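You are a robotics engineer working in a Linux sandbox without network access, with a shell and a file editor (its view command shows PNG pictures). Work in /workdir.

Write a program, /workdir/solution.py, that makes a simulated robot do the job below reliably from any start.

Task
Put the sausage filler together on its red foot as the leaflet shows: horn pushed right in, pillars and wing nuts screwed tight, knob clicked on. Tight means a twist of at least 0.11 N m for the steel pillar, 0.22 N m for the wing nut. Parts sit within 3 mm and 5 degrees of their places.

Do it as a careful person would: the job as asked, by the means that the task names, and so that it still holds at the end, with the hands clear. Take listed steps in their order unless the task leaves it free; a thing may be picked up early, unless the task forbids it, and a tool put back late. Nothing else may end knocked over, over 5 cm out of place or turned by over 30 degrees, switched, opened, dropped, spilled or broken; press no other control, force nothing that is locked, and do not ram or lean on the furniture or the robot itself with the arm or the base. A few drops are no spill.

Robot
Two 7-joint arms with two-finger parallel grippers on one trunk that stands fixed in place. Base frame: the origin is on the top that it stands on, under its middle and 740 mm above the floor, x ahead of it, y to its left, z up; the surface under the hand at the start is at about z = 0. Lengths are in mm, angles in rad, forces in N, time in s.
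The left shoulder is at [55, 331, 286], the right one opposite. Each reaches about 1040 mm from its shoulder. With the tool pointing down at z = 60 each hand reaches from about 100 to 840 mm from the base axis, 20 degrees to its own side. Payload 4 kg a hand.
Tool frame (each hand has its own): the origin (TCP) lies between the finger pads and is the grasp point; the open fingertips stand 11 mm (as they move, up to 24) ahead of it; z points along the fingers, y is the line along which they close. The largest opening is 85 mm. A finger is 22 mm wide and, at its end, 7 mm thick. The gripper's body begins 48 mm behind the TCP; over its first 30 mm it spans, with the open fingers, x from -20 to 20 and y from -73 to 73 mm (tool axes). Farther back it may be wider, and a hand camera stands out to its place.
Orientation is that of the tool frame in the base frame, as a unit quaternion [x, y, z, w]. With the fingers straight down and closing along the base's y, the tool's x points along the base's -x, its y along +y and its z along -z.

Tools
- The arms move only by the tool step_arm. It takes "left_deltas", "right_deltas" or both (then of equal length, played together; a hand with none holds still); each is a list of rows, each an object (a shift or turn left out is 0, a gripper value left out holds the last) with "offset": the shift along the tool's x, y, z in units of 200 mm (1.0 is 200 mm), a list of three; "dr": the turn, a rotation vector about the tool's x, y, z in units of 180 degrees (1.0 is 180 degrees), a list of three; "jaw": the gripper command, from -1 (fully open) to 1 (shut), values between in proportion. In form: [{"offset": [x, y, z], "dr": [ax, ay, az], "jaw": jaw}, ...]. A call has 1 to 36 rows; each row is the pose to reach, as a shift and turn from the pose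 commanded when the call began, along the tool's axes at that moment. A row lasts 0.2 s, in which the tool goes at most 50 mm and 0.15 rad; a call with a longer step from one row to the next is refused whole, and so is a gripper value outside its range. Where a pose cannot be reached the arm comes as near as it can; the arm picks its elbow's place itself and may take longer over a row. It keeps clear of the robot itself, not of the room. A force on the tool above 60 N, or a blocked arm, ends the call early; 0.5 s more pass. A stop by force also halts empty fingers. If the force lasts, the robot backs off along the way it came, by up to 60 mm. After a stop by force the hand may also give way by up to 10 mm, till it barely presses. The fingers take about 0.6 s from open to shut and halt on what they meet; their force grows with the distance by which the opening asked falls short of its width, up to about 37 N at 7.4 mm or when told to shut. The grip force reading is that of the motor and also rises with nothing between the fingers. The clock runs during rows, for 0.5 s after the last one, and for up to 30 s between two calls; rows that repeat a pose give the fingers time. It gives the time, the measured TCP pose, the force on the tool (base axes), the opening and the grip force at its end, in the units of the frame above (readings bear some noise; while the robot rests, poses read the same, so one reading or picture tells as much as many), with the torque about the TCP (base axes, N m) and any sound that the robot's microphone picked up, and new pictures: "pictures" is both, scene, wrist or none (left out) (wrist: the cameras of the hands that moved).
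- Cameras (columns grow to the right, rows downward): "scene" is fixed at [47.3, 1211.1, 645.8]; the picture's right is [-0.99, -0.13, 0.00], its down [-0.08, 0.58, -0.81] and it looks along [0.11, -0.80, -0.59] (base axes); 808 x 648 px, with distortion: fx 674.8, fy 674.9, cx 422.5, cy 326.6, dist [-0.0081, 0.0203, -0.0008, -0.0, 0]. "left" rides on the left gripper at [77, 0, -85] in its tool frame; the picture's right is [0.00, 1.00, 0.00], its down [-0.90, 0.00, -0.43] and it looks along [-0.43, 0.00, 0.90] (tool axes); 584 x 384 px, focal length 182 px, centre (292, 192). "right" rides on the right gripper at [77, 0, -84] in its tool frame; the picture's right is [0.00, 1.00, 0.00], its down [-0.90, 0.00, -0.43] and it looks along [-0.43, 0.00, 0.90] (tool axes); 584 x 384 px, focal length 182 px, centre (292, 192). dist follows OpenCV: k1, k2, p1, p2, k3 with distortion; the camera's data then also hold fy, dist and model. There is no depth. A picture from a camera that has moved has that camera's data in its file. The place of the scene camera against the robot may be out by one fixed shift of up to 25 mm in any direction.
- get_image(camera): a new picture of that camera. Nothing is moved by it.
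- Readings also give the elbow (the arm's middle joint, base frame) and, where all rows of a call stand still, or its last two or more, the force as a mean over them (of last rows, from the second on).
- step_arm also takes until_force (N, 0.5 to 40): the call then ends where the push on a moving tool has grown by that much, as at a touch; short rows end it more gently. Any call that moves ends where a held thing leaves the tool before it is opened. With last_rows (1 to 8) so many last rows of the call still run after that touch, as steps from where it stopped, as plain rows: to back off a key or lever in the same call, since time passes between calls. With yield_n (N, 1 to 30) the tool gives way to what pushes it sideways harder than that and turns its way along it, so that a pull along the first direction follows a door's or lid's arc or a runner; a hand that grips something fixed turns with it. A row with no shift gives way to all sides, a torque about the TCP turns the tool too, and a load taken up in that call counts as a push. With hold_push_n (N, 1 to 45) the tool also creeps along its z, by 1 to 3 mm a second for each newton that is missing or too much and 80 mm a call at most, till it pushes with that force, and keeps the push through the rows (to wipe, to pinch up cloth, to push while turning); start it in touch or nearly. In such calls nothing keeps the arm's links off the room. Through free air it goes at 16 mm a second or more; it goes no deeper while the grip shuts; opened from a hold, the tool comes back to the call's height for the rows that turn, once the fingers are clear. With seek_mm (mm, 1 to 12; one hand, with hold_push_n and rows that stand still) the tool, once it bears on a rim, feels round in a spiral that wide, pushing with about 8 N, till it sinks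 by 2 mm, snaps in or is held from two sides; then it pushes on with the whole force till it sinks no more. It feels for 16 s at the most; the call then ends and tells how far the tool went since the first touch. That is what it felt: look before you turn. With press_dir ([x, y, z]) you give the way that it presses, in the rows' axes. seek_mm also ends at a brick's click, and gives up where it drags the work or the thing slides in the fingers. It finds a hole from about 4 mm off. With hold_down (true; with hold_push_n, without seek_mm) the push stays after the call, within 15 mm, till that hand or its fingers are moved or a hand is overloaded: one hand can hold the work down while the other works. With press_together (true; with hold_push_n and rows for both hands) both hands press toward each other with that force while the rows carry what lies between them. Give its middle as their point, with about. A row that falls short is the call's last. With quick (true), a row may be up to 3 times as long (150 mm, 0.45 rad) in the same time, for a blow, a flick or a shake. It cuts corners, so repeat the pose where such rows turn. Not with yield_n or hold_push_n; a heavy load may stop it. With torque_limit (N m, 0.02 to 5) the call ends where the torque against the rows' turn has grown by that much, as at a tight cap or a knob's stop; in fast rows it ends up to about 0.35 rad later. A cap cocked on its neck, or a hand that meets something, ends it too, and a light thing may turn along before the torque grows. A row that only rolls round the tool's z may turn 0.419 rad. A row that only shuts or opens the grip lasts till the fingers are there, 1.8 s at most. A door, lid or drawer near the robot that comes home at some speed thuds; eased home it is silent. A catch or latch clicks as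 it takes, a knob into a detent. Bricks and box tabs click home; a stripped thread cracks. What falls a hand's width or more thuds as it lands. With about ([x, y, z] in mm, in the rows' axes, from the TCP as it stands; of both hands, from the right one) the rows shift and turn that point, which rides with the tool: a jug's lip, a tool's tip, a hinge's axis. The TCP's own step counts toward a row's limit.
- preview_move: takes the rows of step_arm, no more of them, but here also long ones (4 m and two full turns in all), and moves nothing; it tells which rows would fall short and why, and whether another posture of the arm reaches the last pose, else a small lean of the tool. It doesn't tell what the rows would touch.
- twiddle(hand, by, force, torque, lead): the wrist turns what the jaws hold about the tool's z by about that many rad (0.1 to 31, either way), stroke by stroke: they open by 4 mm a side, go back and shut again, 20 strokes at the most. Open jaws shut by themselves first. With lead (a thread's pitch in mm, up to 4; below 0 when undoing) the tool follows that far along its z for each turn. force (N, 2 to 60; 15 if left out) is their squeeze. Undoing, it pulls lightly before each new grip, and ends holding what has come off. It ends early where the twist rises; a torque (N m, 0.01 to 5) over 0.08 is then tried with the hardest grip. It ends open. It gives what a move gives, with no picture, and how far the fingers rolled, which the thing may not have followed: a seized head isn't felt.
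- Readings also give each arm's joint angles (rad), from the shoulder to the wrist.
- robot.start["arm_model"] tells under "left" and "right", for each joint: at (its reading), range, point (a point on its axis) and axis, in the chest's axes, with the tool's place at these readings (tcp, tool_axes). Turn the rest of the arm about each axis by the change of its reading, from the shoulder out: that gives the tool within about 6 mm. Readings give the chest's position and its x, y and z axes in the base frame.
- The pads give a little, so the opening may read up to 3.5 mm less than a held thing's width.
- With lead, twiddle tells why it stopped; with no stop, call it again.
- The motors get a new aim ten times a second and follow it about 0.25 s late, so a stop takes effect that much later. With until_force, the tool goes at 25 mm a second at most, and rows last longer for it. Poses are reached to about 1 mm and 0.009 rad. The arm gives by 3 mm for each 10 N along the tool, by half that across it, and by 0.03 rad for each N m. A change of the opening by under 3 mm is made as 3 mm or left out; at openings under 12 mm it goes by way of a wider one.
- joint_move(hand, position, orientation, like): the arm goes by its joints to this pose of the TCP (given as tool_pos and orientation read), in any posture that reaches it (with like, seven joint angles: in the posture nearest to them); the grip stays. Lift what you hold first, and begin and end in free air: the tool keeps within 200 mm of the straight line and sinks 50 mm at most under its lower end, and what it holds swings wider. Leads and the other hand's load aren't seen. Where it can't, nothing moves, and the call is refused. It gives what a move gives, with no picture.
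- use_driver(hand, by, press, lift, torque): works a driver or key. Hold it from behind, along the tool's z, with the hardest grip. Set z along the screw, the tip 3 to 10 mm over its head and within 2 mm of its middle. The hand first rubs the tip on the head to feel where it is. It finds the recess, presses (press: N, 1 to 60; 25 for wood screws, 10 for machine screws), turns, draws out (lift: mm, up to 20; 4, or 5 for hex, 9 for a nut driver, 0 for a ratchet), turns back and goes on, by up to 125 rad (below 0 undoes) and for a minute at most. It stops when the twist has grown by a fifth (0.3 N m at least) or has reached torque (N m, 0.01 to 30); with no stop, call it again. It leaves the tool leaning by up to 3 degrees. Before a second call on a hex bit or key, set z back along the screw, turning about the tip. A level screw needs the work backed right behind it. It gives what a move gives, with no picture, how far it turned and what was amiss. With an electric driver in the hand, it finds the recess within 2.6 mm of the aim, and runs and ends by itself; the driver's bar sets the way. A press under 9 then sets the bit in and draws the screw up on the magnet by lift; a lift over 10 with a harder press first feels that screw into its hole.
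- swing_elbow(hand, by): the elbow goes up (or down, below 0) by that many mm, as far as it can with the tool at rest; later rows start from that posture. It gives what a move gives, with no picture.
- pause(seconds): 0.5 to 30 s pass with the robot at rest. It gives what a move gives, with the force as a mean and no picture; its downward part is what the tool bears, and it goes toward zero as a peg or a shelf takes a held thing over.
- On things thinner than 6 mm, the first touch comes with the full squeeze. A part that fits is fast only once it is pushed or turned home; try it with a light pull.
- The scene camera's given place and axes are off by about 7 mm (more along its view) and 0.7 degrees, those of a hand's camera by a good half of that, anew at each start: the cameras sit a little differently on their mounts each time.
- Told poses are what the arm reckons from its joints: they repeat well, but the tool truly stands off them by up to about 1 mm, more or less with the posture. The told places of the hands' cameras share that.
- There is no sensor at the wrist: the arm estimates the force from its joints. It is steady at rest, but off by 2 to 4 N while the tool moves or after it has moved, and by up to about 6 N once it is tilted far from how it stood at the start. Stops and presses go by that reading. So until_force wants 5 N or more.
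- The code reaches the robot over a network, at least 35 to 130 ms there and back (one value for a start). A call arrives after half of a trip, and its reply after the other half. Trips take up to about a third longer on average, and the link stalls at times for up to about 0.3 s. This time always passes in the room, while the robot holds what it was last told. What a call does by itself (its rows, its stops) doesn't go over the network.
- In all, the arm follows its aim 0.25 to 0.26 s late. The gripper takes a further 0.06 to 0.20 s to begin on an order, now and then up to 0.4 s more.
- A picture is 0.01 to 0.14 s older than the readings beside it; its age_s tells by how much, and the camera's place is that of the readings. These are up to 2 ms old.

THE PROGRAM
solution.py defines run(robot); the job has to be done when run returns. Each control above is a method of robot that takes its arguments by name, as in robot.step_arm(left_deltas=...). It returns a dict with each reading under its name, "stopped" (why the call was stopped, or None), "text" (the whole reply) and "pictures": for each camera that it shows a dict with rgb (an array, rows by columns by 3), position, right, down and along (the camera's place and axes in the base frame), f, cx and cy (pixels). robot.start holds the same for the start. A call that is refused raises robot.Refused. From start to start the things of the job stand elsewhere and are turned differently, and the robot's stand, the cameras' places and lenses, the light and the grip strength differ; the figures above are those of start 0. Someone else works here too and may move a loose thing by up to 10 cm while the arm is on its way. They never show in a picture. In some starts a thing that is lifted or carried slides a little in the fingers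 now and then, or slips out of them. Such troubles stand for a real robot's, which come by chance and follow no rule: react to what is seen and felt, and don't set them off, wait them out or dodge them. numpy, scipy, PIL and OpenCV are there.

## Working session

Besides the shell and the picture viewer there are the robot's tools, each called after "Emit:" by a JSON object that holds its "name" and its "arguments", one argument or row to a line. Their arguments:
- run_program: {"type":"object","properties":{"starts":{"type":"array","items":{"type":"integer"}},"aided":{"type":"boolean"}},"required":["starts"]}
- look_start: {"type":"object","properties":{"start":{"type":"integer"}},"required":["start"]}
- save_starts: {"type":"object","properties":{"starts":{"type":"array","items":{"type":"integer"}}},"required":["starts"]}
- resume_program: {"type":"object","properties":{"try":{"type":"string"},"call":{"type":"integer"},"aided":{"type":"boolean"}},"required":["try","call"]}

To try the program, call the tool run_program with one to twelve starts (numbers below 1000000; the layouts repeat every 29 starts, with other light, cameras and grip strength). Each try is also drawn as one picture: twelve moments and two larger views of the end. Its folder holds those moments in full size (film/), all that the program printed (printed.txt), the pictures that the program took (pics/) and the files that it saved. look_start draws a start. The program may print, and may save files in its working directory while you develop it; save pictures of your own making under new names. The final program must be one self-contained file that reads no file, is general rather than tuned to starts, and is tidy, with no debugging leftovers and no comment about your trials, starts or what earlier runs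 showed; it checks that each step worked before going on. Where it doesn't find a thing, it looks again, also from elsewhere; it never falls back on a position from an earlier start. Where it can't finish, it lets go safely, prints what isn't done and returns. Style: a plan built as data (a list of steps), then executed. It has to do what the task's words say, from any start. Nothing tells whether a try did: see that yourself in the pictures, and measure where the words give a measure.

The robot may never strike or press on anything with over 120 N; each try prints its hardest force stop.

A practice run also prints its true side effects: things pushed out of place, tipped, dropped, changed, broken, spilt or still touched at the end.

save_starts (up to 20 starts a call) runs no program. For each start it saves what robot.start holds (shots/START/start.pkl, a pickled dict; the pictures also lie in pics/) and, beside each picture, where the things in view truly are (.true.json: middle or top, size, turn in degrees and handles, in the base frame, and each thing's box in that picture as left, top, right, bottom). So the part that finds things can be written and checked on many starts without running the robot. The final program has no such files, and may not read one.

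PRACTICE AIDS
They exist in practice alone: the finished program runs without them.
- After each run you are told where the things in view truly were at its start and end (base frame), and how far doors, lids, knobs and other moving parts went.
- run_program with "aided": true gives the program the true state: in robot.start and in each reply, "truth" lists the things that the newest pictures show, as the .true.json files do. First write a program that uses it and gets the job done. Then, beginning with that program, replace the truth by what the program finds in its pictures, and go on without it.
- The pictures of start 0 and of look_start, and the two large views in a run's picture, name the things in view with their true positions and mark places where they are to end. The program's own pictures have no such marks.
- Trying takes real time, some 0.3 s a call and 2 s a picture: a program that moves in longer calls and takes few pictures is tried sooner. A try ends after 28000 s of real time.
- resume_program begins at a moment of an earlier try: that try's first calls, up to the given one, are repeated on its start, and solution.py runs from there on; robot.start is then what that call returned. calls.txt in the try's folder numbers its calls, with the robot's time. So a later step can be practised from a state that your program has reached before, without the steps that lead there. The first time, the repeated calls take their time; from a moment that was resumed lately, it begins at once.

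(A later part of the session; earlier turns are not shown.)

```bash
cd /workdir; cat src/70_job.py src/90_plan.py
```

```text
# ------------------------------------------------------------------ moving about

OVER_TABLE, OVER_PARTS = 55.0, 178.0
HELD_FAST = np.array([2, 0.3, 0.4, 0.005, 0.03, 0.02])
HELD_LOOSELY = np.array([5, 0.3, 5, 0.005, 0.2, 0.02])


@dataclass
class Cargo:
    """A part in the fingers, with its pose in the tool's axes."""

    part: Part
    grip: Grip
    held: Pose


class Hands:
    """Looks, takes and carries, with one arm at a time while the other waits at the side."""

    def __init__(self, rig, bench):
        self.rig, self.bench = rig, bench
        self.arm = self.cargo = None
        self.feet = {}

    def free_level(self, poses, floor):
        """The lowest height at which the hand and what it holds clear the floor and all things at these poses."""
        points = hand_points(WIDEST)
        if self.cargo:
            points = np.vstack([points, self.cargo.held.apply(self.cargo.part.kind.shape.edges[:, :3])])
        room = self.bench.room(self.cargo and self.cargo.part)
        lack = max(max(room.overlap(placed, 20) + 25, floor - placed[:, 2].min())
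                   for placed in (pose.apply(points) for pose in poses))
        return min(HIGH + 20, poses[0].p[2] + lack)

    def fly_over(self, goal):
        """Go to the pose, or as low over it as is free: with a part low, with an empty hand above all loose parts."""
        arm = self.arm
        level = self.free_level(arm.way(arm.pose.at_height(HIGH - 70), goal.at_height(HIGH - 70)),
                                OVER_TABLE if self.cargo else OVER_PARTS)
        start = min(level + arm.sag, HIGH + 20)
        if arm.pose.p[2] < start - 5:
            arm.move(arm.pose.at_height(start))
        if not self.cargo and arm.opening < WIDEST - 2:
            arm.grip(WIDEST)
        arm.swing(goal.at_height(max(level, goal.p[2])))

    def descend(self, goal):
        """Go straight down to the pose, on guard for a touch."""
        if self.arm.feel(goal.moved(4 * Z), 9, pace=5):
            raise Trouble(f"something is in the way at {self.arm.pose.p.round()}")
        self.arm.move(goal)

    def park(self):
        arm = self.arm
        self.fly_over(arm.perch(arm.shoulder + 430 * heading(0.95 * arm.outward)).moved(40 * Z))

    def use(self, arm):
        if self.arm not in (None, arm):
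            self.park()
        self.arm = arm

    def sweep(self, arm, shift):
        """Pictures from a zigzag along this arm's half of the table."""
        self.use(arm)
        views = []
        for k, y in enumerate(np.arange(-30, 900, 60)):
            go = arm.move if k % 5 else self.fly_over
            go(Pose(np.array([310 + shift + 25 * (-1) ** k, arm.outward * y, HIGH + 10]),
                    pointing_down(arm.outward * PI / 2, -max(0, y - 600) / 600)))
            views.append(arm.look())
        return views

    def circle(self, arm, point):
        """Pictures from four sides, with the hand as low over the point as is safe."""
        self.use(arm)
        poses = [arm.perch(point, roll) for roll in (-2.3, -0.8, 0.8, 2.3)]
        level, views = self.free_level(poses, OVER_PARTS), []
        for pose in poses:
            self.fly_over(pose.at_height(level))
            views.append(arm.look())
        return views

    def glance(self, *parts):
        """See that these parts, and the tall ones near the hand, still stand where they did."""
        view = self.arm.look()
        for part in self.bench.loose():
            corners, before = part.pose.apply(part.kind.shape.corners), part.middle
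            tall = corners[:, 2].max() > 40 and part.distance(view.tool.p) < 180 and view.shows(corners).mean() > 0.9
            if tall or part in parts:
                self.bench.confirm(part, [view])
                if part.lost or part.distance(before) > 8:
                    raise Trouble(f"the {part.kind.name} is not where it was")

    def take(self, move):
        arm, part, pinch = move.arm, move.part, move.grip.pinch
        self.use(arm)
        self.fly_over(move.start @ move.grip.tool)
        part.pose = move.start
        self.glance(part)
        arm.move((part.pose @ move.grip.tool).at_height(arm.pose.p[2]), move.grip.opening)
        self.descend((part.pose @ move.grip.tool).moved(45 * Z))
        self.glance(part)
        self.descend(part.pose @ move.grip.tool)
        arm.grip(pinch.squeeze)
        if abs(arm.opening - pinch.width) > 3:
            raise Trouble(f"the grip on the {part.kind.name} reads {arm.opening} mm")
        meant, actual = move.grip.tool.inverse(), arm.pose.inverse() @ part.pose
        slide = (actual.apply(pinch.point) - meant.apply(pinch.point)) * (1, 0, 1)
        held = meant.nudged(np.r_[slide, turn_of(actual.R @ meant.R.T) * Y], np.array(pinch.point))
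        self.cargo = Cargo(part, move.grip, held)

    def holds(self):
        return self.cargo and self.arm.opening > self.cargo.grip.pinch.squeeze + 1.2

    def see_cargo(self):
        """Find how the part sits in the fingers, in which it may have slid; tells whether it shows."""
        view, cargo = self.arm.look(), self.cargo
        guesses = [(0, HELD_FAST)] + [(drop, HELD_LOOSELY) for drop in (0, 5, 10)]
        fits = [fit(cargo.part.kind.shape, (view.tool @ cargo.held).moved(-drop * Z), [view], spread,
                    (4, 3, 2, 1.5, 1.5), view.tool.R, cargo.grip.pinch.point) for drop, spread in guesses]
        best = max(fits, key=lambda found: found.support * (1.5 if found is fits[0] else 1))
        if best.support < SEEN:
            return False
        cargo.held = view.tool.inverse() @ best.pose
        return True

    def carry_over(self, pose):
        self.fly_over(pose.moved(20 * Z) @ self.cargo.held.inverse())
        if not self.holds():
            raise Trouble("the fingers are empty")

    def let_go(self, pose):
        self.arm.grip(self.cargo.grip.opening)
        self.cargo.part.pose, self.cargo = pose, None

    def set_down(self, pose):
        """Lower the part till it touches, and let go."""
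        self.carry_over(pose)
        early = self.arm.feel(pose.moved(16 * Z) @ self.cargo.held.inverse(), 9, pace=5)
        if not early:
            self.see_cargo()
            self.arm.feel(pose.moved(-30 * Z) @ self.cargo.held.inverse(), 5)
        self.let_go(pose)
        if early:
            raise Trouble("the part touched down too soon")


# ------------------------------------------------------------------ fitting

PITCH, CATCH_TURN = 1.25, 3.0
ATTEMPTS = 8
SPIRAL = [0.72 * np.sqrt(k) * heading(2.4 * k) for k in range(1, 50)]
HOPS = [0.012 * Z, -0.012 * Z, *SPIRAL[:16], 0.024 * Z, -0.024 * Z, *SPIRAL[16:]]  # two shifts and a turn
ON_SEAT = np.array([1.5, 1.5, 3, 0.03, 0.03, 0.3])


class Job(Hands):
    def __init__(self, robot, plan):
        rig = Rig(robot)
        shoulders = [arm.shoulder for arm in rig.arms]
        super().__init__(rig, Bench([step.kind for step in plan], rig.readings["chest position"], shoulders))
        self.plan, self.planner, self.doubts = plan, None, []

    def get_bearings(self):
        """Find the foot, true up the hands' cameras on it, find the parts and chart all else."""
        bench, foot = self.bench, self.bench.foot
        for self.arm in reversed(self.rig.arms):
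            self.park()
        for shift in (0, -40, 40):
            sweeps = {arm: self.sweep(arm, shift) for arm in self.rig.arms}
            views = sum(sweeps.values(), [])
            bench.search(Overview(views, (310, 0), (200, 760)), [foot])
            if not foot.lost:
                break
        else:
            raise Trouble("the foot is not to be seen")
        bench.chart(sweeps.values())
        for arm in reversed(self.rig.arms):
            if foot.distance(arm.shoulder) < 700:
                near = [view for view in sweeps[arm] if foot.distance(view.camera().p) < 200]
                foot.pose = self.feet[arm] = fit(FOOT, foot.pose, self.circle(arm, foot.pose.p) + near, ON_TABLE,
                                                 (12, 8, 6, 4, 3, 2, 1.5, 1.5), lens=arm.lens).pose
        bench.search(self.kit_overview(views), bench.parts)
        bench.chart(sweeps.values())
        assembly = [(KINDS[step.kind].shape, foot.pose @ step.seat.moved(k * step.entry * step.out))
                    for step in self.plan for k in (0, 1)]
        self.planner = Planner(bench, list(self.feet), assembly)

    def kit_overview(self, views):
        foot = self.bench.foot
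        return Overview([view for view in views if foot.distance(view.camera().p) < 620], (280, foot.pose.p[1]), (300, 450))

    def look_round(self, point):
        """Check the things near the point, and look there for those that are lost."""
        arm = min(self.feet, key=lambda arm: length((arm.perch(point).p - point)[:2]) + 20 * (arm is not self.arm))
        views = self.circle(arm, point)
        for part in self.bench.known():
            if not part.fitted and part is not self.bench.foot and part.distance(point) < 150:
                self.bench.confirm(part, views)
        self.bench.search(Overview(views, point, (230, 230), self.bench.things()), self.bench.parts, strayed=True)

    def recover(self):
        """After trouble: put down what the hand holds, and look where things have gone."""
        place = self.arm.pose.p
        if self.holds():
            self.see_cargo()
            self.set_down(self.planner.spot_for(self.arm, self.cargo))
        elif self.cargo:
            self.cargo.part.lost = True
            self.let_go(self.arm.pose @ self.cargo.held)
        else:
            self.arm.grip(max(self.arm.opening, min(self.arm.opening + 12, 40)))
        self.look_round(place)
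        for part in self.bench.parts:
            if part.lost and part.pose and part.distance(place) > 100:
                self.look_round(part.middle)
            part.pose = None if part.lost else part.pose

    def find(self, name):
        """Make sure that a loose part of this kind is known, if need be by sweeping the table anew."""
        for shift in (-40, 40, None):
            if any(part.kind.name == name for part in self.bench.loose()):
                return
            if shift:
                views = sum((self.sweep(arm, shift) for arm in self.feet), [])
                self.bench.search(Overview(views, (300, self.bench.foot.pose.p[1]), (360, 700), self.bench.things()), self.bench.parts, strayed=True)
        raise Trouble(f"no loose {name} is to be seen")

    def insert(self, step, seat):
        """Feel the part into its seat, and step aside a little wherever it catches."""
        arm, out, across = self.arm, self.feet[self.arm].R @ step.out, self.feet[self.arm].R[:, 1]
        self.carry_over(seat.moved(step.entry * out))
        self.descend(seat.moved(step.entry * out + 14 * Z) @ self.cargo.held.inverse())
        if not self.see_cargo():
            raise Trouble(f"the {step.kind} does not show in the fingers")
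        to_tool = self.cargo.held.inverse()
        if step.threaded and -to_tool.R[2, 2] < np.cos(0.1):
            raise Trouble(f"the {step.kind} sits askew in the fingers")
        aim, centre, gap, hops, rim = seat, seat, step.entry, iter(HOPS), 0
        for lift in (8, 4):
            arm.move(aim.moved(gap * out + lift * Z) @ to_tool)
        while True:
            arm.move(aim.moved(gap * out) @ to_tool)
            for force in (step.force, 2.5 * step.force):
                arm.feel(aim.moved(-3 * out) @ to_tool, force)
                short = ((arm.pose @ self.cargo.held).p - seat.p) @ out
                if not step.proud < short < step.snug:
                    break
            rim = max(rim, short)
            if short < max(step.proud, rim - 2.5) and self.catch_thread() if step.threaded else short < step.proud:
                return
            if short < gap - 15:
                centre, hops, rim = aim, iter(HOPS), short
            gap, hop = max(rim, step.proud) + 4, next(hops, None)
            arm.move(arm.pose.moved(((step.entry if hop is None else gap) + 4 - short) * out))
            if hop is None:
                raise Trouble(f"the {step.kind} does not go in")
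            aim = centre.nudged(np.r_[hop[0] * across + hop[1] * np.cross(across, out), hop[2] * out])
            arm.move(aim.moved((gap + 4) * out) @ to_tool)

    def catch_thread(self):
        """Give the part its first half turn under a light push; tells whether it then holds a pull."""
        arm, foot_of_part = self.arm, self.cargo.held.p
        arm.play(line(arm.pose, arm.pose.nudged(np.r_[0, 0, 0, -CATCH_TURN * Z], foot_of_part), about=foot_of_part), hold_push_n=8)
        pressed = arm.pose
        arm.feel(pressed.moved(7 * Z), 18, pace=1.5)
        return arm.pose.p[2] < pressed.p[2] + 1.0

    def tighten_pillar(self, part, grip):
        self.arm.move(Pose((part.pose @ grip.tool).p + 3 * Z, pointing_down(self.arm.pose.yaw)))
        for _ in range(5):
            reply = self.rig.call("twiddle", hand=self.arm.side, by=28, force=20, torque=0.3, lead=PITCH)
            if "rose to the torque" in reply["text"] and reply["fingers rolled"] < 0.06:
                return
        raise Trouble("the pillar does not come tight")

    def tighten_nut(self, part, grip):
        """Half turns with a wide new grip for each, till the wings force the fingers apart, which takes 0.4 N m."""
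        arm = self.arm
        for stroke in range(14):
            arm.grip(48)
            arm.spin(PI)
            arm.move(Pose((part.pose @ grip.tool).p + max(0, 5 - stroke * PITCH / 2) * Z, pointing_down(arm.pose.yaw)))
            arm.grip(0)
            snug, halfway, wary = arm.opening, arm.pose.yaw - PI / 2, stroke > 7
            if abs(snug - grip.pinch.width) > 2:
                raise Trouble("the wings are not between the fingers")
            for _ in range(30):
                left = PI / 2 + wrap(arm.pose.yaw - halfway)
                if left < 0.06:
                    break
                wary |= arm.spin(-0.12 if wary else -left, torque_limit=0.45)
                if arm.opening > snug + 0.8:
                    part.pose = upright(*part.pose.p, arm.pose.yaw)
                    return arm.grip(grip.opening)
        raise Trouble("the wing nut does not come tight")

    def press_ring(self, part, _):
        """With a fingertip on either side, push it flush with the spigot's top and then down the spigot."""
        arm = self.arm
        easiest = arm.perch(part.pose.p).yaw
        slanting = easiest + wrap(self.feet[arm].yaw + PI / 4 - easiest, PI / 2)
        for yaw, force in ((slanting, 8), (slanting + PI / 2, 12), (slanting, 16), (slanting + PI / 2, 16)):
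            down = Pose(part.pose.apply(RING.corners.max(0) * Z) + fingertip(55) * Z, pointing_down(yaw))
            self.fly_over(down)
            for opening in (46, 55):
                arm.move(down.at_height(max(arm.pose.p[2], down.p[2] + 32)), opening)
                self.descend(down.moved(24 * Z))
                arm.feel(down.moved(-8 * Z), force)
            if arm.pose.p[2] < down.p[2] - 4:
                raise Trouble("the ring is not to be felt on the spigot")
            if arm.pose.p[2] < down.p[2] + 2:
                return
        raise Trouble("the ring does not go down the spigot")

    def press_knob(self, part, _):
        arm = self.arm
        over = Pose(part.pose.apply(KNOB.corners.max(0) * Z) + (fingertip(0) + 5) * Z, pointing_down(arm.pose.yaw))
        arm.move(arm.pose.at_height(over.p[2] + 20))
        arm.move(over.moved(20 * Z), 0)
        self.descend(over)
        for push in (12, 24, 36, 45):
            arm.play([arm.pose] * 6, hold_push_n=push)
            if self.rig.snaps:
                return
        raise Trouble("the knob does not click")

    def shows_in_place(self, part):
        """Whether the part is seen where it belongs, from more sides if the first picture leaves doubt."""
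        arm = self.arm
        arm.move(arm.pose.at_height(max(arm.pose.p[2] + 30, self.free_level([arm.pose], 0))))
        arm.grip(WIDEST)
        spread = ON_SEAT * (1, 1, 1, 1, 1, not part.kind.is_round(part.pose))
        for look in (lambda: [arm.look()], lambda: self.circle(arm, part.middle)):
            seen = fit(part.kind.shape, part.pose, look(), spread, about=part.kind.shape.middle, screens=self.bench.screens(part))
            if seen.support > SEEN and length(seen.pose.apply(part.kind.shape.middle) - part.middle) < 4:
                return True
        return False

    def follow_up(self, part, doubt):
        """After a failed check: fit the part anew if it lies on the table, else leave it and note the doubt."""
        seat = part.pose
        part.fitted, part.lost = False, True
        self.look_round(seat.p)
        if not part.lost:
            raise Trouble(f"the {part.kind.name} has fallen off")
        part.pose, part.fitted, part.lost = seat, True, False
        self.doubts.append(str(doubt))

    def carry_out(self, step):
        """Make the next move for this step; tells whether it was the one that fits the part."""
        self.find(step.kind)
        move = self.planner.next_move(step)
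        self.planner.setbacks[move.part, move.arm, id(move.grip)] += 0.5
        self.rig.snaps = 0
        self.take(move)
        if not move.fits:
            self.set_down(move.end)
            return False
        seat = self.feet[self.arm] @ self.bench.foot.pose.inverse() @ move.end
        self.insert(step, seat)
        self.let_go(upright(*seat.p, (self.arm.pose @ self.cargo.held).yaw))
        move.part.fitted = True
        try:
            if step.secure:
                step.secure(self, move.part, move.grip)
            if not self.shows_in_place(move.part):
                raise Trouble(f"the {step.kind} does not show in its place")
        except Trouble as doubt:
            self.follow_up(move.part, doubt)
        return True

    def do(self, step):
        troubles, upset = 0, False
        for _ in range(3 * ATTEMPTS):
            try:
                if upset:
                    self.recover()
                    upset = False
                if self.carry_out(step):
                    return
            except Trouble as trouble:
                print(f"{step.kind}: {trouble}")
                troubles, upset = troubles + 1, True
                if troubles == ATTEMPTS:
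                    break
        raise Trouble(f"the {step.kind} could not be fitted")

    def withdraw(self):
        """Put down whatever the hand still holds, and take it out of the way."""
        with suppress(Trouble):
            if self.holds():
                self.set_down(self.planner.spot_for(self.arm, self.cargo))
        with suppress(Trouble):
            if self.holds():
                self.arm.feel(self.arm.pose.at_height(0), 5, pace=5)
                self.let_go(self.arm.pose @ self.cargo.held)
        with suppress(Trouble):
            if self.arm:
                self.park()
# ------------------------------------------------------------------ the plan

Step = namedtuple("Step", [
    "kind", "seat",  # the kind of part, and its seat on the foot
    "entry",  # how far out it is lined up
    "proud",  # how far out it may stop when it has gone in
    "secure",  # what makes it fast
    "threaded",
    "drop",  # how far out the hand has to let go
    "force",  # the push that feels it in
    "snug",  # from how far out it may need a firmer push
    "out"], defaults=[None, False, 0, 6, 0, Z])

PLAN = [
    Step("horn", upright(-89, 0, 21.5), 34, 3, force=8, out=-X),
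    Step("pillar", upright(0, -STUD_SPAN, BOSS_TOP), 15, 6, Job.tighten_pillar, threaded=True),
    Step("pillar", upright(0, STUD_SPAN, BOSS_TOP), 15, 6, Job.tighten_pillar, threaded=True),
    Step("ring", upright(0, 0, SHOULDER), 27, 19.5, Job.press_ring, drop=17),
    Step("barrel", upright(0, 0, 63), 20, 6, force=9),
    Step("piston", upright(0, 0, SPIGOT_TOP), 86, 15),
    Step("crossbar", upright(0, 0, 154, PI / 2), 60, 8),
    Step("nut", upright(0, -STUD_SPAN, 168), 14, 12, Job.tighten_nut, threaded=True),
    Step("nut", upright(0, STUD_SPAN, 168), 14, 12, Job.tighten_nut, threaded=True),
    Step("buffer", upright(0, 0, 168), 46, 10, snug=33),
    Step("knob", upright(0, 0, 193), 21, 6, Job.press_knob),
]


def run(robot):
    job, left = Job(robot, PLAN), list(PLAN)
    try:
        job.get_bearings()
        while left:
            job.do(left[0])
            print(f"{left.pop(0).kind}: done")
    except Trouble as trouble:
        print(f"Stopped, as {trouble}. Not done: {', '.join(step.kind for step in left)}.")
    job.withdraw()
    for doubt in job.doubts:
        print(f"Perhaps not done: {doubt}.")
```

```bash
cd /workdir; cat dev/go.sh dev/build.py dev/spy.py dev/x4.py dev/x5.py dev/log.py dev/st.py dev/sub.py
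```

```text
#!/bin/bash
# [DROPS=0,1] go.sh            -> harness build; go.sh RUN STEP -> resume build, prints the call number
cd /workdir
echo "DROPS=[$DROPS]" > dev/out/resume.py
if [ -n "$1" ]; then d=$(ls -d /workdir/runs/${1/:/_start}*); echo "RESUME=('$d',$2)" >> dev/out/resume.py; basename $d; grep "STEP $2 " $d/spy.txt; fi
python3 dev/build.py dev/spy.py dev/x4.py dev/out/resume.py dev/x5.py
import sys,glob
# build.py [extra files...]  -> solution.py ; without extras: the clean program
parts=[open(f).read().strip('\n') for f in sorted(glob.glob('/workdir/src/*.py'))]
txt='\n\n\n'.join(parts)+'\n'
for f in sys.argv[1:]: txt+=open(f).read()
open('/workdir/solution.py','w').write(txt)
compile(txt,'solution.py','exec')


# ---- dev only ----
import pickle as _pk, time as _tm
class Spy:
    def __init__(s,robot):
        s._r=robot; s.start=robot.start; s.Refused=robot.Refused; s.n=0; s.truth=robot.start.get('truth'); s.log=open('spy.txt','w'); s.t0=_tm.time()
        _pk.dump(robot.start,open('start.pkl','wb'))
    def __getattr__(s,name):
        f=getattr(s._r,name)
        def g(**kw):
            s.n+=1
            try: r=f(**kw)
            except s.Refused as e:
                print(s.n,name,'REFUSED',e,{k:np.round(v,2).tolist() for k,v in kw.items() if k in ('position','like')},file=s.log,flush=True); raise
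            if r.get('truth'): s.truth=r['truth']
            h=kw.get('hand') or kw.get('camera') or ('left' if 'left_deltas' in kw else 'right')
            std=('t:','left_','right_','chest','truth')
            extra=' | '.join(l for l in r['text'].split('\n') if not l.startswith(std) and 'joints allow' not in l)
            opts={k:(len(v) if k.endswith('deltas') else v) for k,v in kw.items()}
            rd=' '.join(f"{k}={r.get(h+'_'+kk)}" for k,kk in (('p','tool_pos'),('F','ft_force'),('T','wrist_torque'),('w','width'),('g','gripper_force'))) if h+'_tool_pos' in r else ''
            q=r.get(h+'_joint angles')
            print(s.n,r.get('t'),name,opts,rd,'q='+','.join(f'{x:.2f}' for x in q) if q else '',extra,file=s.log,flush=True)
            if r.get('pictures'): _pk.dump(r,open(f'r{s.n:04d}.pkl','wb'))
            return r
        return g
def say(*a):
    print(*a); print('   #',*a,file=_SPY.log,flush=True)
np.set_printoptions(precision=2,suppress=True,linewidth=200)

NAME={'red foot':'foot','pillar block':'block','white filling horn':'horn','steel pillar':'pillar','orange seal ring':'ring','steel barrel':'barrel','white piston':'piston','red crossbar':'crossbar','wing nut':'nut','rubber buffer':'buffer','wooden push knob':'knob'}
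def note(*a): print('   #',*a,file=_SPY.log,flush=True)
def vs_truth(name,pose):
    sh=KINDS[name].shape; m=pose.apply(sh.middle)
    T=[t for t in _SPY.truth or [] if NAME.get(t['name'])==name]
    if not T: return 'no truth'
    t=min(T,key=lambda t:length(m-t['centre']))
    return f"err {m-t['centre']} yaw {np.degrees(pose.yaw):.1f}/{t['yaw']} tilt {np.degrees(np.arccos(min(1,pose.R[2,2]))):.1f}/{t.get('tilt')} z0 {t.get('foot_top_z')}"
_fit=fit; _quiet=[0]
def fit(shape,pose,views,*a,**k):
    f=_fit(shape,pose,views,*a,**k)
    if not _quiet[0]:
        name=[n for n,kd in KINDS.items() if kd.shape is shape][0]
        note('fit',name,f'n={len(views)} sup={f.support:.2f} moved',f.pose.apply(shape.middle)-pose.apply(shape.middle),vs_truth(name,f.pose))
    return f
def _wrap(cls,name,before=None,after=None):
    g=getattr(cls,name)
    def h(self,*a,**k):
        note('>',name,before(self,*a,**k) if before else '')
        r=g(self,*a,**k)
        if after: note('<',name,after(self,r,*a))
        return r
    setattr(cls,name,h)
_ex=Bench.examine; _S=[]
def _e(self,sg,*a):
    r=_ex(self,sg,*a); _S.append((r.part.kind.name,round(float(r.rating),2),round(float(sg.rating),2),*r.part.middle.round().astype(int).tolist())); return r
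Bench.examine=_e
_search=Bench.search
def _s(self,ov,parts,**k):
    lost=[p for p in parts if p.lost]; _quiet[0]=1; _search(self,ov,parts,**k); _quiet[0]=0
    for n in {s[0] for s in _S}: note('sightings',n,sorted([s[1:] for s in _S if s[0]==n])[::-1][:4])
    _S.clear()
    for p in lost: note('search',p.kind.name,'LOST' if p.lost else (p.middle.round(),vs_truth(p.kind.name,p.pose)))
Bench.search=_s
_conf=Bench.confirm
def _c(self,part,views):
    before=part.middle; _quiet[0]=1; _conf(self,part,views); _quiet[0]=0
    note('confirm',part.kind.name,f'n={len(views)}','LOST' if part.lost else f'sup={support(part.kind.shape,part.pose,views,self.screens(part)):.2f} moved {part.middle-before}',vs_truth(part.kind.name,part.pose))
Bench.confirm=_c
_wrap(Hands,'take',lambda s,m:f'{m.part.kind.name} {m.arm.side} tilt {np.degrees(m.grip.tilt):.0f} fits {m.fits} {m.start.p}->{m.end.p}')
for _n in ('carry_over','set_down','let_go','circle','see_cargo'): _wrap(Hands,_n)
for _n in ('insert','recover','look_round','shows_in_place'): _wrap(Job,_n)
_wrap(Job,'catch_thread',after=lambda s,r:r)
_feel=Arm.feel
def _f(self,goal,force,pace=2.0):
    r=_feel(self,goal,force,pace); c=_JOB.cargo
    note('feel',r,'short',self.pose.p-goal.p,(self.pose@c.held).p if c else ''); return r
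Arm.feel=_f
_init=Job.__init__
def _i(self,*a):
    global _JOB
    _JOB=self; _init(self,*a)
Job.__init__=_i
def _state():
    b=_JOB.bench
    return dict(parts=[(p.pose and tuple(p.pose),p.lost,p.fitted) for p in b.parts],others=b.others.heights,first=[(p.kind.name,tuple(p.pose)) for p in b.first_places],area=b.kit_area.points,
        lens=[(a.lens.error,[(tuple(t),tuple(c)) for t,c in a.lens.sightings]) for a in _JOB.rig.arms],feet={a.side:tuple(p) for a,p in _JOB.feet.items()},arm=_JOB.arm.side)
_do=Job.do; _k=[0]
def _d(self,step):
    k=[i for i,s in enumerate(PLAN) if s is step][0]
    st=_state(); st['others']=st['others'].astype(np.float16); _pk.dump(st,open(f'state{k}.pkl','wb')); note('=========== STEP',k,step.kind,'at spy call',_SPY.n)
    _do(self,step)
Job.do=_d
_print=print
def print(*a,**k):
    _print(*a,**k)
    if 'file' not in k: _print('   ##',*a,file=_SPY.log,flush=True)
_run=run
def _survey_files(d):
    import glob; return sorted(glob.glob(d+'/r0*.pkl'))[:32]
def run(robot):
    global _SPY
    _SPY=Spy(robot)
    if RESUME:
        d,k=RESUME; st=_pk.load(open(f'{d}/state{k}.pkl','rb')) if isinstance(d,str) else d
        _SPY.start.setdefault('arm_model',_pk.load(open(f'{d}/start.pkl','rb'))['arm_model'])
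        def gb(job):
            b=job.bench
            for p,(pose,p.lost,p.fitted) in zip(b.parts,st['parts']): p.pose=pose and Pose(*pose)
            b.others=Room(st['others'].astype(np.float32)); b.kit_area=Delaunay(st['area'])
            for a,(e,s) in zip(job.rig.arms,st['lens']):
                a.lens.error=e
                for t,c in s: a.lens.note(Pose(*t),Pose(*c))
                if a.side in st['feet']: job.feet[a]=Pose(*st['feet'][a.side])
                if a.side==st['arm']: job.arm=a
            b.first_places=[Part(KINDS[n],Pose(*p)) for n,p in st['first']]
            for f in _survey_files(d):
                side,pic=list(_pk.load(open(f,'rb'))['pictures'].items())[0]; ln=job.rig.arms[side=='right'].lens
                cam=Pose(np.array(pic['position'],float),Rotation.from_matrix(np.c_[pic['right'],pic['down'],pic['along']]).as_matrix())
                b.survey.append(View(pic,ln,cam.moved(-ln.offset)@ln.mount.inverse(),85))
            job.planner=Planner(b,list(job.feet),[(KINDS[s.kind].shape,b.foot.pose@s.seat.moved(j*s.entry*s.out)) for s in PLAN for j in (0,1)])
            do=job.do; job.do=lambda step: None if [i for i,s in enumerate(PLAN) if s is step][0]<k else do(step)
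        Job.get_bearings=gb
    _run(_SPY)
RESUME=None

# ---- dev only: let go of parts in mid-air, to practise finding them again ----
_rng=np.random.default_rng(); _dropped=set(); _cur=[None]
_do5=Job.do
def _d5(self,step):
    _cur[0]=[i for i,s in enumerate(PLAN) if s is step][0]
    try: _do5(self,step)
    except Trouble as e:
        if not DROPS: raise
        print('FAILED',e); _nofit.append(1); self.withdraw()
Job.do=_d5
_nofit=[]
_cy=Job.carry_out
def _cy5(self,step):
    if _nofit and _cur[0] in _dropped:
        self.find(step.kind); m=self.planner.next_move(step)
        if m.fits: note('NOFIT ok',vs_truth(step.kind,m.part.pose)); m.part.fitted=True; return True
    return _cy(self,step)
Job.carry_out=_cy5
if DROPS: PLAN[7:9]=[s._replace(secure=None) for s in PLAN[7:9]]
_co=Hands.carry_over
def _c5(self,pose):
    k=_cur[0]
    if k in DROPS and k not in _dropped:
        _dropped.add(k); arm=self.arm; goal=pose.moved(20*Z)@self.cargo.held.inverse()
        level=self.free_level(arm.way(arm.pose.at_height(HIGH-70),goal.at_height(HIGH-70)),OVER_TABLE)
        u=_rng.random()
        if u>0.75:
            _co(self,pose); z=_rng.uniform(goal.p[2],arm.pose.p[2]); poses=line(arm.pose,arm.pose.at_height(z),8); after=[poses[-1]]*3
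        elif u<0.3:
            z=_rng.uniform(arm.pose.p[2]+15,level); poses=line(arm.pose,arm.pose.at_height(z)); after=[poses[-1].moved(20*j*Z) for j in (1,2,3)]
        else:
            arm.move(arm.pose.at_height(level)); W=arm.way(arm.pose,goal.at_height(level)); j=_rng.integers(2,28)
            arm.swing(W[j]); poses=[arm.pose]; after=[arm.pose.moved(i*np.clip(W[j+1].p-W[j].p,-8,8)) for i in (1,2,3)]
        key=f'{arm.side}_deltas'; pinch=self.cargo.grip.pinch
        note('DROP',self.cargo.part.kind.name,(poses[-1]@self.cargo.held).p)
        self.rig.call('step_arm',**{key:arm.rows(poses)[key]+arm.rows(after,pinch.width+12)[key]})
        arm.grip(pinch.squeeze); raise Trouble('test drop')
    _co(self,pose)
Hands.carry_over=_c5
_lr=Job.look_round
def _l5(self,point):
    _lr(self,point)
    for t in _SPY.truth:
        n=NAME.get(t['name'])
        if n and n==PLAN[_cur[0]].kind: note('truth',t)
Job.look_round=_l5
import sys,glob,re
def rd(a):
    n,_,s=a.partition(':'); return glob.glob(f'/workdir/runs/{int(n):03d}_start{s or chr(42)}')[0]
d=rd(sys.argv[1])
L=open(d+'/spy.txt').read().split('\n')
a,b=(int(sys.argv[2]),int(sys.argv[3])) if len(sys.argv)>3 else (0,10**9)
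mode=sys.argv[4] if len(sys.argv)>4 else 'all'
k=0
for l in L:
    m=re.match(r'(\d+) ',l)
    if m: k=int(m.group(1))
    if not a<=k<=b: continue
    if m and (mode=='notes' or ('get_image' in l)): continue
    l=l.replace('step_arm ','').replace("'left_deltas'",'L').replace("'right_deltas'",'R').replace("'",'').replace(', ',',').replace('np.float64','')
    l=re.sub(r'position: \[.*?\],like.*?\}','}',l); l=re.sub(r' +',' ',l)
    print((f'{k}' if not m else '')+l[:330])
from lib import *
class _R:
    Refused=KeyError
def job_at(run,k):
    d=run_dir(run); r=_R(); r.start=pickle.load(open(d+'/start.pkl','rb')); job=Job(r,PLAN); b=job.bench; st=pickle.load(open(f'{d}/state{k}.pkl','rb'))
    for p,(pose,p.lost,p.fitted) in zip(b.parts,st['parts']): p.pose=pose and Pose(*pose)
    b.others=Room(st['others'].astype(np.float32)); b.kit_area=Delaunay(st['area'])
    for a in job.rig.arms:
        if a.side in st['feet']: job.feet[a]=Pose(*st['feet'][a.side])
    job.planner=Planner(b,list(job.feet),[(KINDS[s.kind].shape,b.foot.pose@s.seat.moved(j*s.entry*s.out)) for s in PLAN for j in (0,1)])
    return job
def mapimg(job,xs=(-50,620),half=450,z=1):
    R=job.bench.room(extra=job.bench.posts).heights; y=int(job.bench.foot.pose.p[1]); ys=(y-half,y+half)
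    h=R[int((xs[0]+300)/2):int((xs[1]+300)/2),int((ys[0]+1300)/2):int((ys[1]+1300)/2)][::-1,::-1]
    im=cv2.applyColorMap(np.clip(h*1.2+20,0,255).astype(np.uint8),cv2.COLORMAP_JET); im[h<0]=40
    for x in range(0,750,100): cv2.putText(im,str(x),(0,int((xs[1]-x)/2)),0,0.35,(255,255,255))
    for y in range(-900,1000,100): cv2.putText(im,str(y),(int((ys[1]-y)/2)-8,12),0,0.35,(255,255,255))
    return im
def why(job,part):
    pl=job.planner; room=job.bench.room(part,extra=job.bench.posts); rows=[]
    for arm,g in product(pl.arms,grips(part.kind,pl.play)):
        for pose in part.kind.alike(part.pose):
            t=pose@g.tool
            if is_feasible(t):
                pts=t.apply(reach_points(g))
                if pts[:,2].min()>1: rows.append((arm.side[0],part.kind.pinches.index(g.pinch),round(np.degrees(g.tilt)),round(arm.slack(t),2),round(room.overlap(pts,2)),round(pl.effort(arm,g,pose,room),1)))
    return rows
def sub(f,a,b,n=1):
    f='/workdir/'+f; s=open(f).read(); assert a in s,(f,a); open(f,'w').write(s.replace(a,b) if n==0 else s.replace(a,b,n))
```

```bash
cd /workdir; cat dev/t9.py dev/t4.py dev/rv.py dev/lib.py dev/bench3.py
```

```text
from rv import *
from st import job_at
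# support of "the part is in its seat" before and after it was put there
for run in ('43:79','43:69','46:61','46:88'):
    d=run_dir(run); L=open(d+'/spy.txt').read()
    calls={int(k):int(n) for k,n in re.findall(r'STEP (\d+) \w+ at spy call (\d+)',L)}
    out=[]
    for k in range(1,10):
        job=job_at(run,k); b=job.bench; st=PLAN[k]; kind=KINDS[st.kind]; seat=b.foot.pose@st.seat; r=[]
        for c in (calls[k],calls[k+1]):
            v=view_at(run,c)[0]; sp=np.array([1.5,1.5,3,.03,.03,.3*(not kind.is_round(seat))])
            fs=[(fit(kind.shape,p.moved(h*Z),[v],sp,(3,2,1.5),about=kind.shape.middle,screens=b.screens(Part(kind,seat))).support,h) for h in range(0,int(st.entry)-4,5) for p in (spun(seat,8)[:4] if st.kind=='nut' else [seat])]
            r.append('%.2f@%d/%.2f'%(*max(fs),fs[0][0]))
        out.append(f'{st.kind} {r[0]} | {r[1]}')
    print(run,'; '.join(out))
from rv import *
from st import job_at
def check(run,step,calls,lost,point=None):
    job=job_at(run,step); b=job.bench
    vs=[view_at(run,k)[0] for k in calls]; T=view_at(run,calls[-1])[1]
    b.survey=[view_at(run,int(f[-8:-4]))[0] for f in sorted(glob.glob(run_dir(run)+'/r0*.pkl'))[:32]]
    b.first_places=[Part(p.kind,p.pose) for p in job_at(run,0).bench.parts]
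    for i in lost: b.parts[i].lost=True
    point=vs[0].tool.p if point is None else point
    ov=Overview(vs,point,(230,230),b.things()); t0=time.time()
    for kind in {b.parts[i].kind for i in lost}:
        S=sorted([(b.examine(s,vs,True),s.rating) for s in ov.sightings(kind,kind.rests)],key=lambda s:-s[0].rating)
        print(kind.name,[(round(float(s.rating),2),round(float(l),2),s.part.middle.round().tolist(),round(np.degrees(np.arccos(s.part.pose.R[2,2])))) for s,l in S[:5]],round(time.time()-t0))
        print('   truth',[(t['centre'],t['tilt']) for t in T if NAME.get(t['name'])==kind.name])
    return job,vs
import time
if __name__=='__main__':
    job=job_at('44:72',1); print([(i,p.kind.name,p.middle.round()) for i,p in enumerate(job.bench.parts)])
    i=min((3,4),key=lambda i:job.bench.parts[i].distance(np.array([235,31,0])))
    job,vs=check('44:72',1,[176,178,180,182],[i,5])

from lib import *
NAME={'pillar block':'block','white filling horn':'horn','steel pillar':'pillar','orange seal ring':'ring','steel barrel':'barrel','white piston':'piston','red crossbar':'crossbar','wing nut':'nut','rubber buffer':'buffer','wooden push knob':'knob'}
import re
def view_at(n,k):
    d=run_dir(n); r=reply(n,k); side,p=list(r['pictures'].items())[0]
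    st=pickle.load(open(sorted(glob.glob(d+'/state*.pkl'))[-1],'rb')); e,s=st['lens'][side=='right']
    lens=Lens(); lens.error=e
    for t,c in s: lens.note(Pose(*t),Pose(*c))
    w=85
    for l in open(d+'/spy.txt'):
        m=re.match(r'(\d+) .* w=([\d.]+)',l)
        if m and int(m.group(1))<k: w=float(m.group(2))
    cam=Pose(np.array(p['position'],float),Rotation.from_matrix(np.c_[p['right'],p['down'],p['along']]).as_matrix())
    return View(p,lens,cam.moved(-lens.offset)@lens.mount.inverse(),w),r.get('truth')
def true_pose(T,name,near=None):
    ts=[t for t in T if NAME.get(t['name'])==name]; t=ts[0] if near is None else min(ts,key=lambda t:length(np.subtract(t['centre'][:2],near)))
    yaw=np.radians(t['yaw']+90*(name in('horn','pillar'))); sh=KINDS[name].shape; p=upright(0,0,0,yaw)
    return p.moved(t['centre']-p.apply(sh.middle))
import sys,os,glob,pickle,json
exec(''.join(open(f).read()+'\n' for f in sorted(glob.glob('/workdir/src/*.py'))))
from sheet import sheet
np.set_printoptions(precision=2,suppress=True,linewidth=200)
def draw(v,sh,pose,size=60,zoom=5,centre=None,gamma=0.7,screens=(),extra=()):
    uv=v.outline(sh,pose,screens)[1]
    c=np.round(((uv.min(0)+uv.max(0))/2 if len(uv) else v.project(pose.p)) if centre is None else centre).astype(int); c=np.clip(c,0,[584,384])
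    im=cv2.copyMakeBorder(np.clip(v.image[...,::-1],0,255).astype(np.uint8),300,300,300,300,0)[c[1]+300-size:c[1]+300+size,c[0]+300-size:c[0]+300+size]
    im=cv2.resize((255*(im/255.)**gamma).astype(np.uint8),None,fx=zoom,fy=zoom,interpolation=cv2.INTER_CUBIC)
    for pts,col in [(uv,(0,255,0))]+[(v.outline(s,p)[1],(255,0,255)) for s,p in extra]:
        for u in (pts-c+size+0.5)*zoom-0.5: cv2.circle(im,tuple(int(x) for x in np.round(u*16)),12,col,-1,cv2.LINE_AA,4)
    return im
def run_dir(a):
    n,_,s=str(a).partition(':'); return glob.glob(f'/workdir/runs/{int(n):03d}_start{s or chr(42)}')[0]
def reply(n,k): return pickle.load(open(f'{run_dir(n)}/r{k:04d}.pkl','rb'))
def crop(n,k,box=(192,100,392,280),zoom=3,gamma=0.7):
    p=list(reply(n,k)['pictures'].values())[0]; im=p['rgb'][box[1]:box[3],box[0]:box[2],::-1]
    im=cv2.resize((255*(im/255.)**gamma).astype(np.uint8),None,fx=zoom,fy=zoom,interpolation=cv2.INTER_CUBIC)
    cv2.putText(im,str(k),(5,20),0,0.6,(0,255,0),2); return im
from bench2 import *
def planner(job):
    b=job.bench; foot=b.foot
    arms=[a for a in job.rig.arms if foot.distance(a.shoulder)<700]
    assembly=[(KINDS[st.kind].shape,foot.pose@st.seat.moved(k*st.entry*st.out)) for st in PLAN for k in (0,1)]
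    return Planner(b,arms,assembly)
def dry(job,pl,steps):
    out=[]
    for st in steps:
        for _ in range(5):
            try: m=pl.next_move(st)
            except Trouble as e: out.append(f'!!{st.kind}:{e}'); return out
            room=job.bench.room(m.part,extra=job.bench.posts)
            e1=pl.effort(m.arm,m.grip,m.start,room); e2=pl.effort(m.arm,m.grip,m.end,room,st if m.fits else None)
            if not m.fits or e1>0.7 or e2>1.1: out.append(f"{'' if m.fits else 'SHIFT '}{m.part.kind.name}/{m.arm.side[0]}{round(np.degrees(m.grip.tilt)) or ''} {e1:.1f}+{e2:.1f}"+('' if m.fits else f' {m.start.p[:2].round()}->{m.end.p[:2].round()}'))
            m.part.pose=m.end; m.part.fitted=m.fits
            if m.fits: break
        else: out.append('!!loop'); return out
    return out
if __name__=='__main__':
  for s in STARTS[int(sys.argv[1]):int(sys.argv[2])]:
    job,TA,top=restore(s); pl=planner(job); t0=time.time()
    print(s%29,[a.side[0] for a in pl.arms],'; '.join(dry(job,pl,PLAN)),f't={time.time()-t0:.0f}',flush=True)
```

```bash
cd /workdir; grep -n -B4 "held up" runs/049_start66/spy.txt | cut -c1-420 | head -40; cat runs/049_start66/printed.txt; cat runs/049_start70/printed.txt
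```

```text
1826-   # =========== STEP 10 knob at spy call 1226
1827-   # > take knob left tilt 0 fits True [449.83 155.71   0.  ]->[310.29 370.18 193.  ]
1828-1227 2978.1 step_arm {'left_deltas': 6} p=[354.1, 201.4, 221.5] F=[2.1, 1.5, -0.8] T=[-0.07, -0.05, -0.09] w=35.9 g=0.0 q=0.50,0.94,-1.34,2.37,1.15,2.05,3.06 left hand out of reach, approached as far as the arm can: row 6 (row 6: joint 6, 7 at its end (1 is at the shoulder); short by 40.0 mm and 0.0 rad)
1829-1228 2978.9 step_arm {'left_deltas': 1} p=[353.1, 202.0, 224.6] F=[1.3, 1.2, -0.3] T=[-0.08, -0.06, -0.14] w=35.9 g=0.1 q=0.50,0.93,-1.34,2.38,1.15,2.05,3.06 left hand out of reach, approached as far as the arm can: row 1 (row 1: joint 6, 7 at its end (1 is at the shoulder); short by 38.0 mm and 0.0 rad)
1830:   ## knob: the left hand was held up at [353. 202. 225.]
--
1833-   # > look_round 
1834-   # > circle 
1835-1230 2980.6 step_arm {'left_deltas': 2} p=[352.2, 202.6, 226.5] F=[1.2, 1.2, 0.0] T=[-0.05, -0.14, -0.19] w=40.0 g=0.1 q=0.50,0.92,-1.35,2.38,1.14,2.05,3.06 left hand out of reach, approached as far as the arm can: row 1 (row 1: joint 6, 7 at its end (1 is at the shoulder); short by 32.0 mm and 0.0 rad)
1836-1231 2981.4 step_arm {'left_deltas': 2} p=[352.3, 202.6, 228.9] F=[1.3, 1.5, -0.6] T=[-0.07, -0.17, -0.18] w=40.0 g=0.1 q=0.50,0.92,-1.36,2.37,1.14,2.05,3.07 left hand out of reach, approached as far as the arm can: row 1 (row 1: joint 6, 7 at its end (1 is at the shoulder); short by 31.0 mm and 0.0 rad)
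1837:   ## knob: the left hand was held up at [352. 203. 229.]
--
1840-   # > look_round 
1841-   # > circle 
1842-1233 2982.9 step_arm {'left_deltas': 2} p=[351.3, 203.0, 230.9] F=[2.0, 2.3, -1.4] T=[-0.02, -0.17, -0.2] w=40.0 g=0.0 q=0.50,0.91,-1.36,2.38,1.13,2.05,3.06 left hand out of reach, approached as far as the arm can: row 1 (row 1: joint 6, 7 at its end (1 is at the shoulder); short by 30.0 mm and 0.0 rad)
1843-1234 2983.6 step_arm {'left_deltas': 2} p=[350.3, 203.7, 233.1] F=[1.4, 2.2, -0.9] T=[0.04, -0.14, -0.24] w=40.0 g=0.1 q=0.50,0.90,-1.36,2.38,1.13,2.05,3.06 left hand out of reach, approached as far as the arm can: row 1 (row 1: joint 6, 7 at its end (1 is at the shoulder); short by 29.0 mm and 0.0 rad)
1844:   ## knob: the left hand was held up at [350. 204. 233.]
--
1847-   # > look_round 
1848-   # > circle 
1849-1236 2985.1 step_arm {'left_deltas': 2} p=[349.4, 203.9, 236.1] F=[1.2, 1.5, 0.0] T=[0.04, 0.0, -0.18] w=40.0 g=0.1 q=0.50,0.90,-1.37,2.38,1.12,2.05,3.06 left hand out of reach, approached as far as the arm can: row 1 (row 1: joint 6, 7 at its end (1 is at the shoulder); short by 28.0 mm and 0.0 rad)
1850-1237 2985.9 step_arm {'left_deltas': 2} p=[348.4, 204.6, 237.9] F=[1.3, 1.1, -0.3] T=[0.06, -0.03, -0.1] w=40.0 g=0.1 q=0.50,0.89,-1.37,2.38,1.11,2.05,3.06 left hand out of reach, approached as far as the arm can: row 1 (row 1: joint 6, 7 at its end (1 is at the shoulder); short by 26.0 mm and 0.0 rad)
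1851:   ## knob: the left hand was held up at [348. 205. 238.]
--
1854-   # > look_round 
1855-   # > circle 
1856-1239 2987.4 step_arm {'left_deltas': 2} p=[348.0, 205.1, 240.8] F=[0.4, 1.4, 0.1] T=[0.02, -0.1, -0.19] w=40.0 g=0.1 q=0.50,0.88,-1.38,2.38,1.11,2.05,3.06 left hand out of reach, approached as far as the arm can: row 1 (row 1: joint 6, 7 at its end (1 is at the shoulder); short by 26.0 mm and 0.0 rad)
1857-1240 2988.2 step_arm {'left_deltas': 2} p=[346.7, 205.7, 243.3] F=[1.0, 1.6, -0.3] T=[0.05, -0.12, -0.18] w=40.0 g=0.1 q=0.50,0.87,-1.38,2.38,1.10,2.05,3.06 left hand out of reach, approached as far as the arm can: row 1 (row 1: joint 6, 7 at its end (1 is at the shoulder); short by 24.0 mm and 0.0 rad)
1858:   ## knob: the left hand was held up at [347. 206. 243.]
--
1861-   # > look_round 
1862-   # > circle 
1863-1242 2989.7 step_arm {'left_deltas': 2} p=[345.8, 205.9, 245.5] F=[1.5, 1.4, -0.2] T=[0.03, -0.02, -0.16] w=40.0 g=0.1 q=0.50,0.87,-1.39,2.38,1.09,2.05,3.06 left hand out of reach, approached as far as the arm can: row 1 (row 1: joint 6, 7 at its end (1 is at the shoulder); short by 24.0 mm and 0.0 rad)
1864-1243 2990.4 step_arm {'left_deltas': 2} p=[344.9, 206.3, 247.8] F=[0.8, 1.2, -0.6] T=[0.04, -0.05, -0.16] w=40.0 g=0.0 q=0.50,0.86,-1.39,2.38,1.09,2.05,3.06 left hand out of reach, approached as far as the arm can: row 1 (row 1: joint 6, 7 at its end (1 is at the shoulder); short by 23.0 mm and 0.0 rad)
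1865:   ## knob: the left hand was held up at [345. 206. 248.]
--
1868-   # > look_round 
1869-   # > circle 
1870-1245 2991.9 step_arm {'left_deltas': 2} p=[344.0, 206.9, 249.9] F=[1.5, 1.9, -0.3] T=[0.01, 0.0, -0.25] w=40.0 g=0.0 q=0.50,0.85,-1.39,2.38,1.08,2.05,3.06 left hand out of reach, approached as far as the arm can: row 1 (row 1: joint 6, 7 at its end (1 is at the shoulder); short by 22.0 mm and 0.0 rad)
1871-1246 2992.7 step_arm {'left_deltas': 2} p=[342.9, 207.4, 252.0] F=[0.7, 0.4, 0.8] T=[0.04, 0.03, -0.12] w=40.0 g=0.1 q=0.50,0.85,-1.40,2.38,1.08,2.05,3.06 left hand out of reach, approached as far as the arm can: row 1 (row 1: joint 6, 7 at its end (1 is at the shoulder); short by 21.0 mm and 0.0 rad)
horn: test drop
horn: the grip on the crossbar reads 14.0 mm
horn: done
pillar: test drop
pillar: done
pillar: test drop
pillar: done
ring: test drop
ring: done
barrel: test drop
barrel: there is no room to move the barrel
barrel: there is no room to move the barrel
barrel: there is no room to move the barrel
barrel: there is no room to move the barrel
barrel: there is no room to move the barrel
barrel: there is no room to move the barrel
barrel: there is no room to move the barrel
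FAILED the barrel could not be fitted
barrel: done
piston: test drop
piston: no loose piston is to be seen
piston: the piston is not where it was
piston: the piston is not where it was
piston: no loose piston is to be seen
piston: no loose piston is to be seen
piston: no loose piston is to be seen
piston: no loose piston is to be seen
FAILED the piston could not be fitted
piston: done
crossbar: the grip on the crossbar reads 14.0 mm
crossbar: the piston is not where it was
crossbar: the piston is not where it was
crossbar: the grip on the crossbar reads 14.0 mm
crossbar: the grip on the crossbar reads 14.0 mm
crossbar: the grip on the crossbar reads 14.0 mm
crossbar: the grip on the crossbar reads 14.0 mm
crossbar: the crossbar is not where it was
FAILED the crossbar could not be fitted
crossbar: done
nut: test drop
nut: done
nut: test drop
nut: there is no room to move the nut
nut: the grip on the nut reads 26.7 mm
nut: the grip on the nut reads 25.7 mm
nut: done
buffer: test drop
buffer: done
knob: the left hand was held up at [353. 202. 225.]
knob: the left hand was held up at [352. 203. 229.]
knob: the left hand was held up at [350. 204. 233.]
knob: the left hand was held up at [348. 205. 238.]
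knob: the left hand was held up at [347. 206. 243.]
knob: the left hand was held up at [345. 206. 248.]
knob: the left hand was held up at [343. 207. 252.]
knob: the left hand was held up at [342. 208. 256.]
FAILED the knob could not be fitted
knob: done
horn: test drop
horn: done
pillar: test drop
pillar: the left arm was held up at [308.   7. 189.]
pillar: the part slipped out of the fingers
pillar: the pillar is not where it was
pillar: something is in the way at [320.  18. 203.]
pillar: something is in the way at [321.  12. 190.]
pillar: something is in the way at [389. -34.  97.]
pillar: something is in the way at [391. -34.  46.]
FAILED the pillar could not be fitted
pillar: done
pillar: something is in the way at [388. -34.  98.]
pillar: something is in the way at [388. -33.  98.]
pillar: something is in the way at [390. -34.  46.]
pillar: something is in the way at [391. -35.  47.]
pillar: something is in the way at [392. -35.  48.]
pillar: something is in the way at [388. -33. 113.]
pillar: something is in the way at [388. -34. 100.]
pillar: something is in the way at [391. -34.  48.]
FAILED the pillar could not be fitted
pillar: done
ring: test drop
ring: done
barrel: test drop
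barrel: done
Traceback (most recent call last):
  File "solution.py", line 1674, in run
    _run(_SPY)
    ~~~~^^^^^^
  File "solution.py", line 1544, in run
    job.do(left[0])
    ~~~~~~^^^^^^^^^
  File "solution.py", line 1683, in _d5
    try: _do5(self,step)
         ~~~~^^^^^^^^^^^
  File "solution.py", line 1642, in _d
    _do(self,step)
    ~~~^^^^^^^^^^^
  File "solution.py", line 1488, in do
    if self.carry_out(step):
       ~~~~~~~~~~~~~~^^^^^^
  File "solution.py", line 1694, in _cy5
    return _cy(self,step)
  File "solution.py", line 1469, in carry_out
    self.insert(step, seat)
    ~~~~~~~~~~~^^^^^^^^^^^^
  File "solution.py", line 1600, in h
    r=g(self,*a,**k)
  File "solution.py", line 1340, in insert
    self.carry_over(seat.moved(step.entry * out))
    ~~~~~~~~~~~~~~~^^^^^^^^^^^^^^^^^^^^^^^^^^^^^^
  File "solution.py", line 1705, in _c5
    _co(self,pose); z=_rng.uniform(goal.p[2],arm.pose.p[2]); poses=line(arm.pose,arm.pose.at_height(z),8); after=[poses[-1]]*3
                      ~~~~~~~~~~~~^^^^^^^^^^^^^^^^^^^^^^^^^
  File "numpy/random/_generator.pyx", line 1098, in numpy.random._generator.Generator.uniform
  File "numpy/random/_common.pyx", line 635, in numpy.random._common.cont
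  File "numpy/random/_common.pyx", line 433, in numpy.random._common.check_constraint
ValueError: high - low < 0
```

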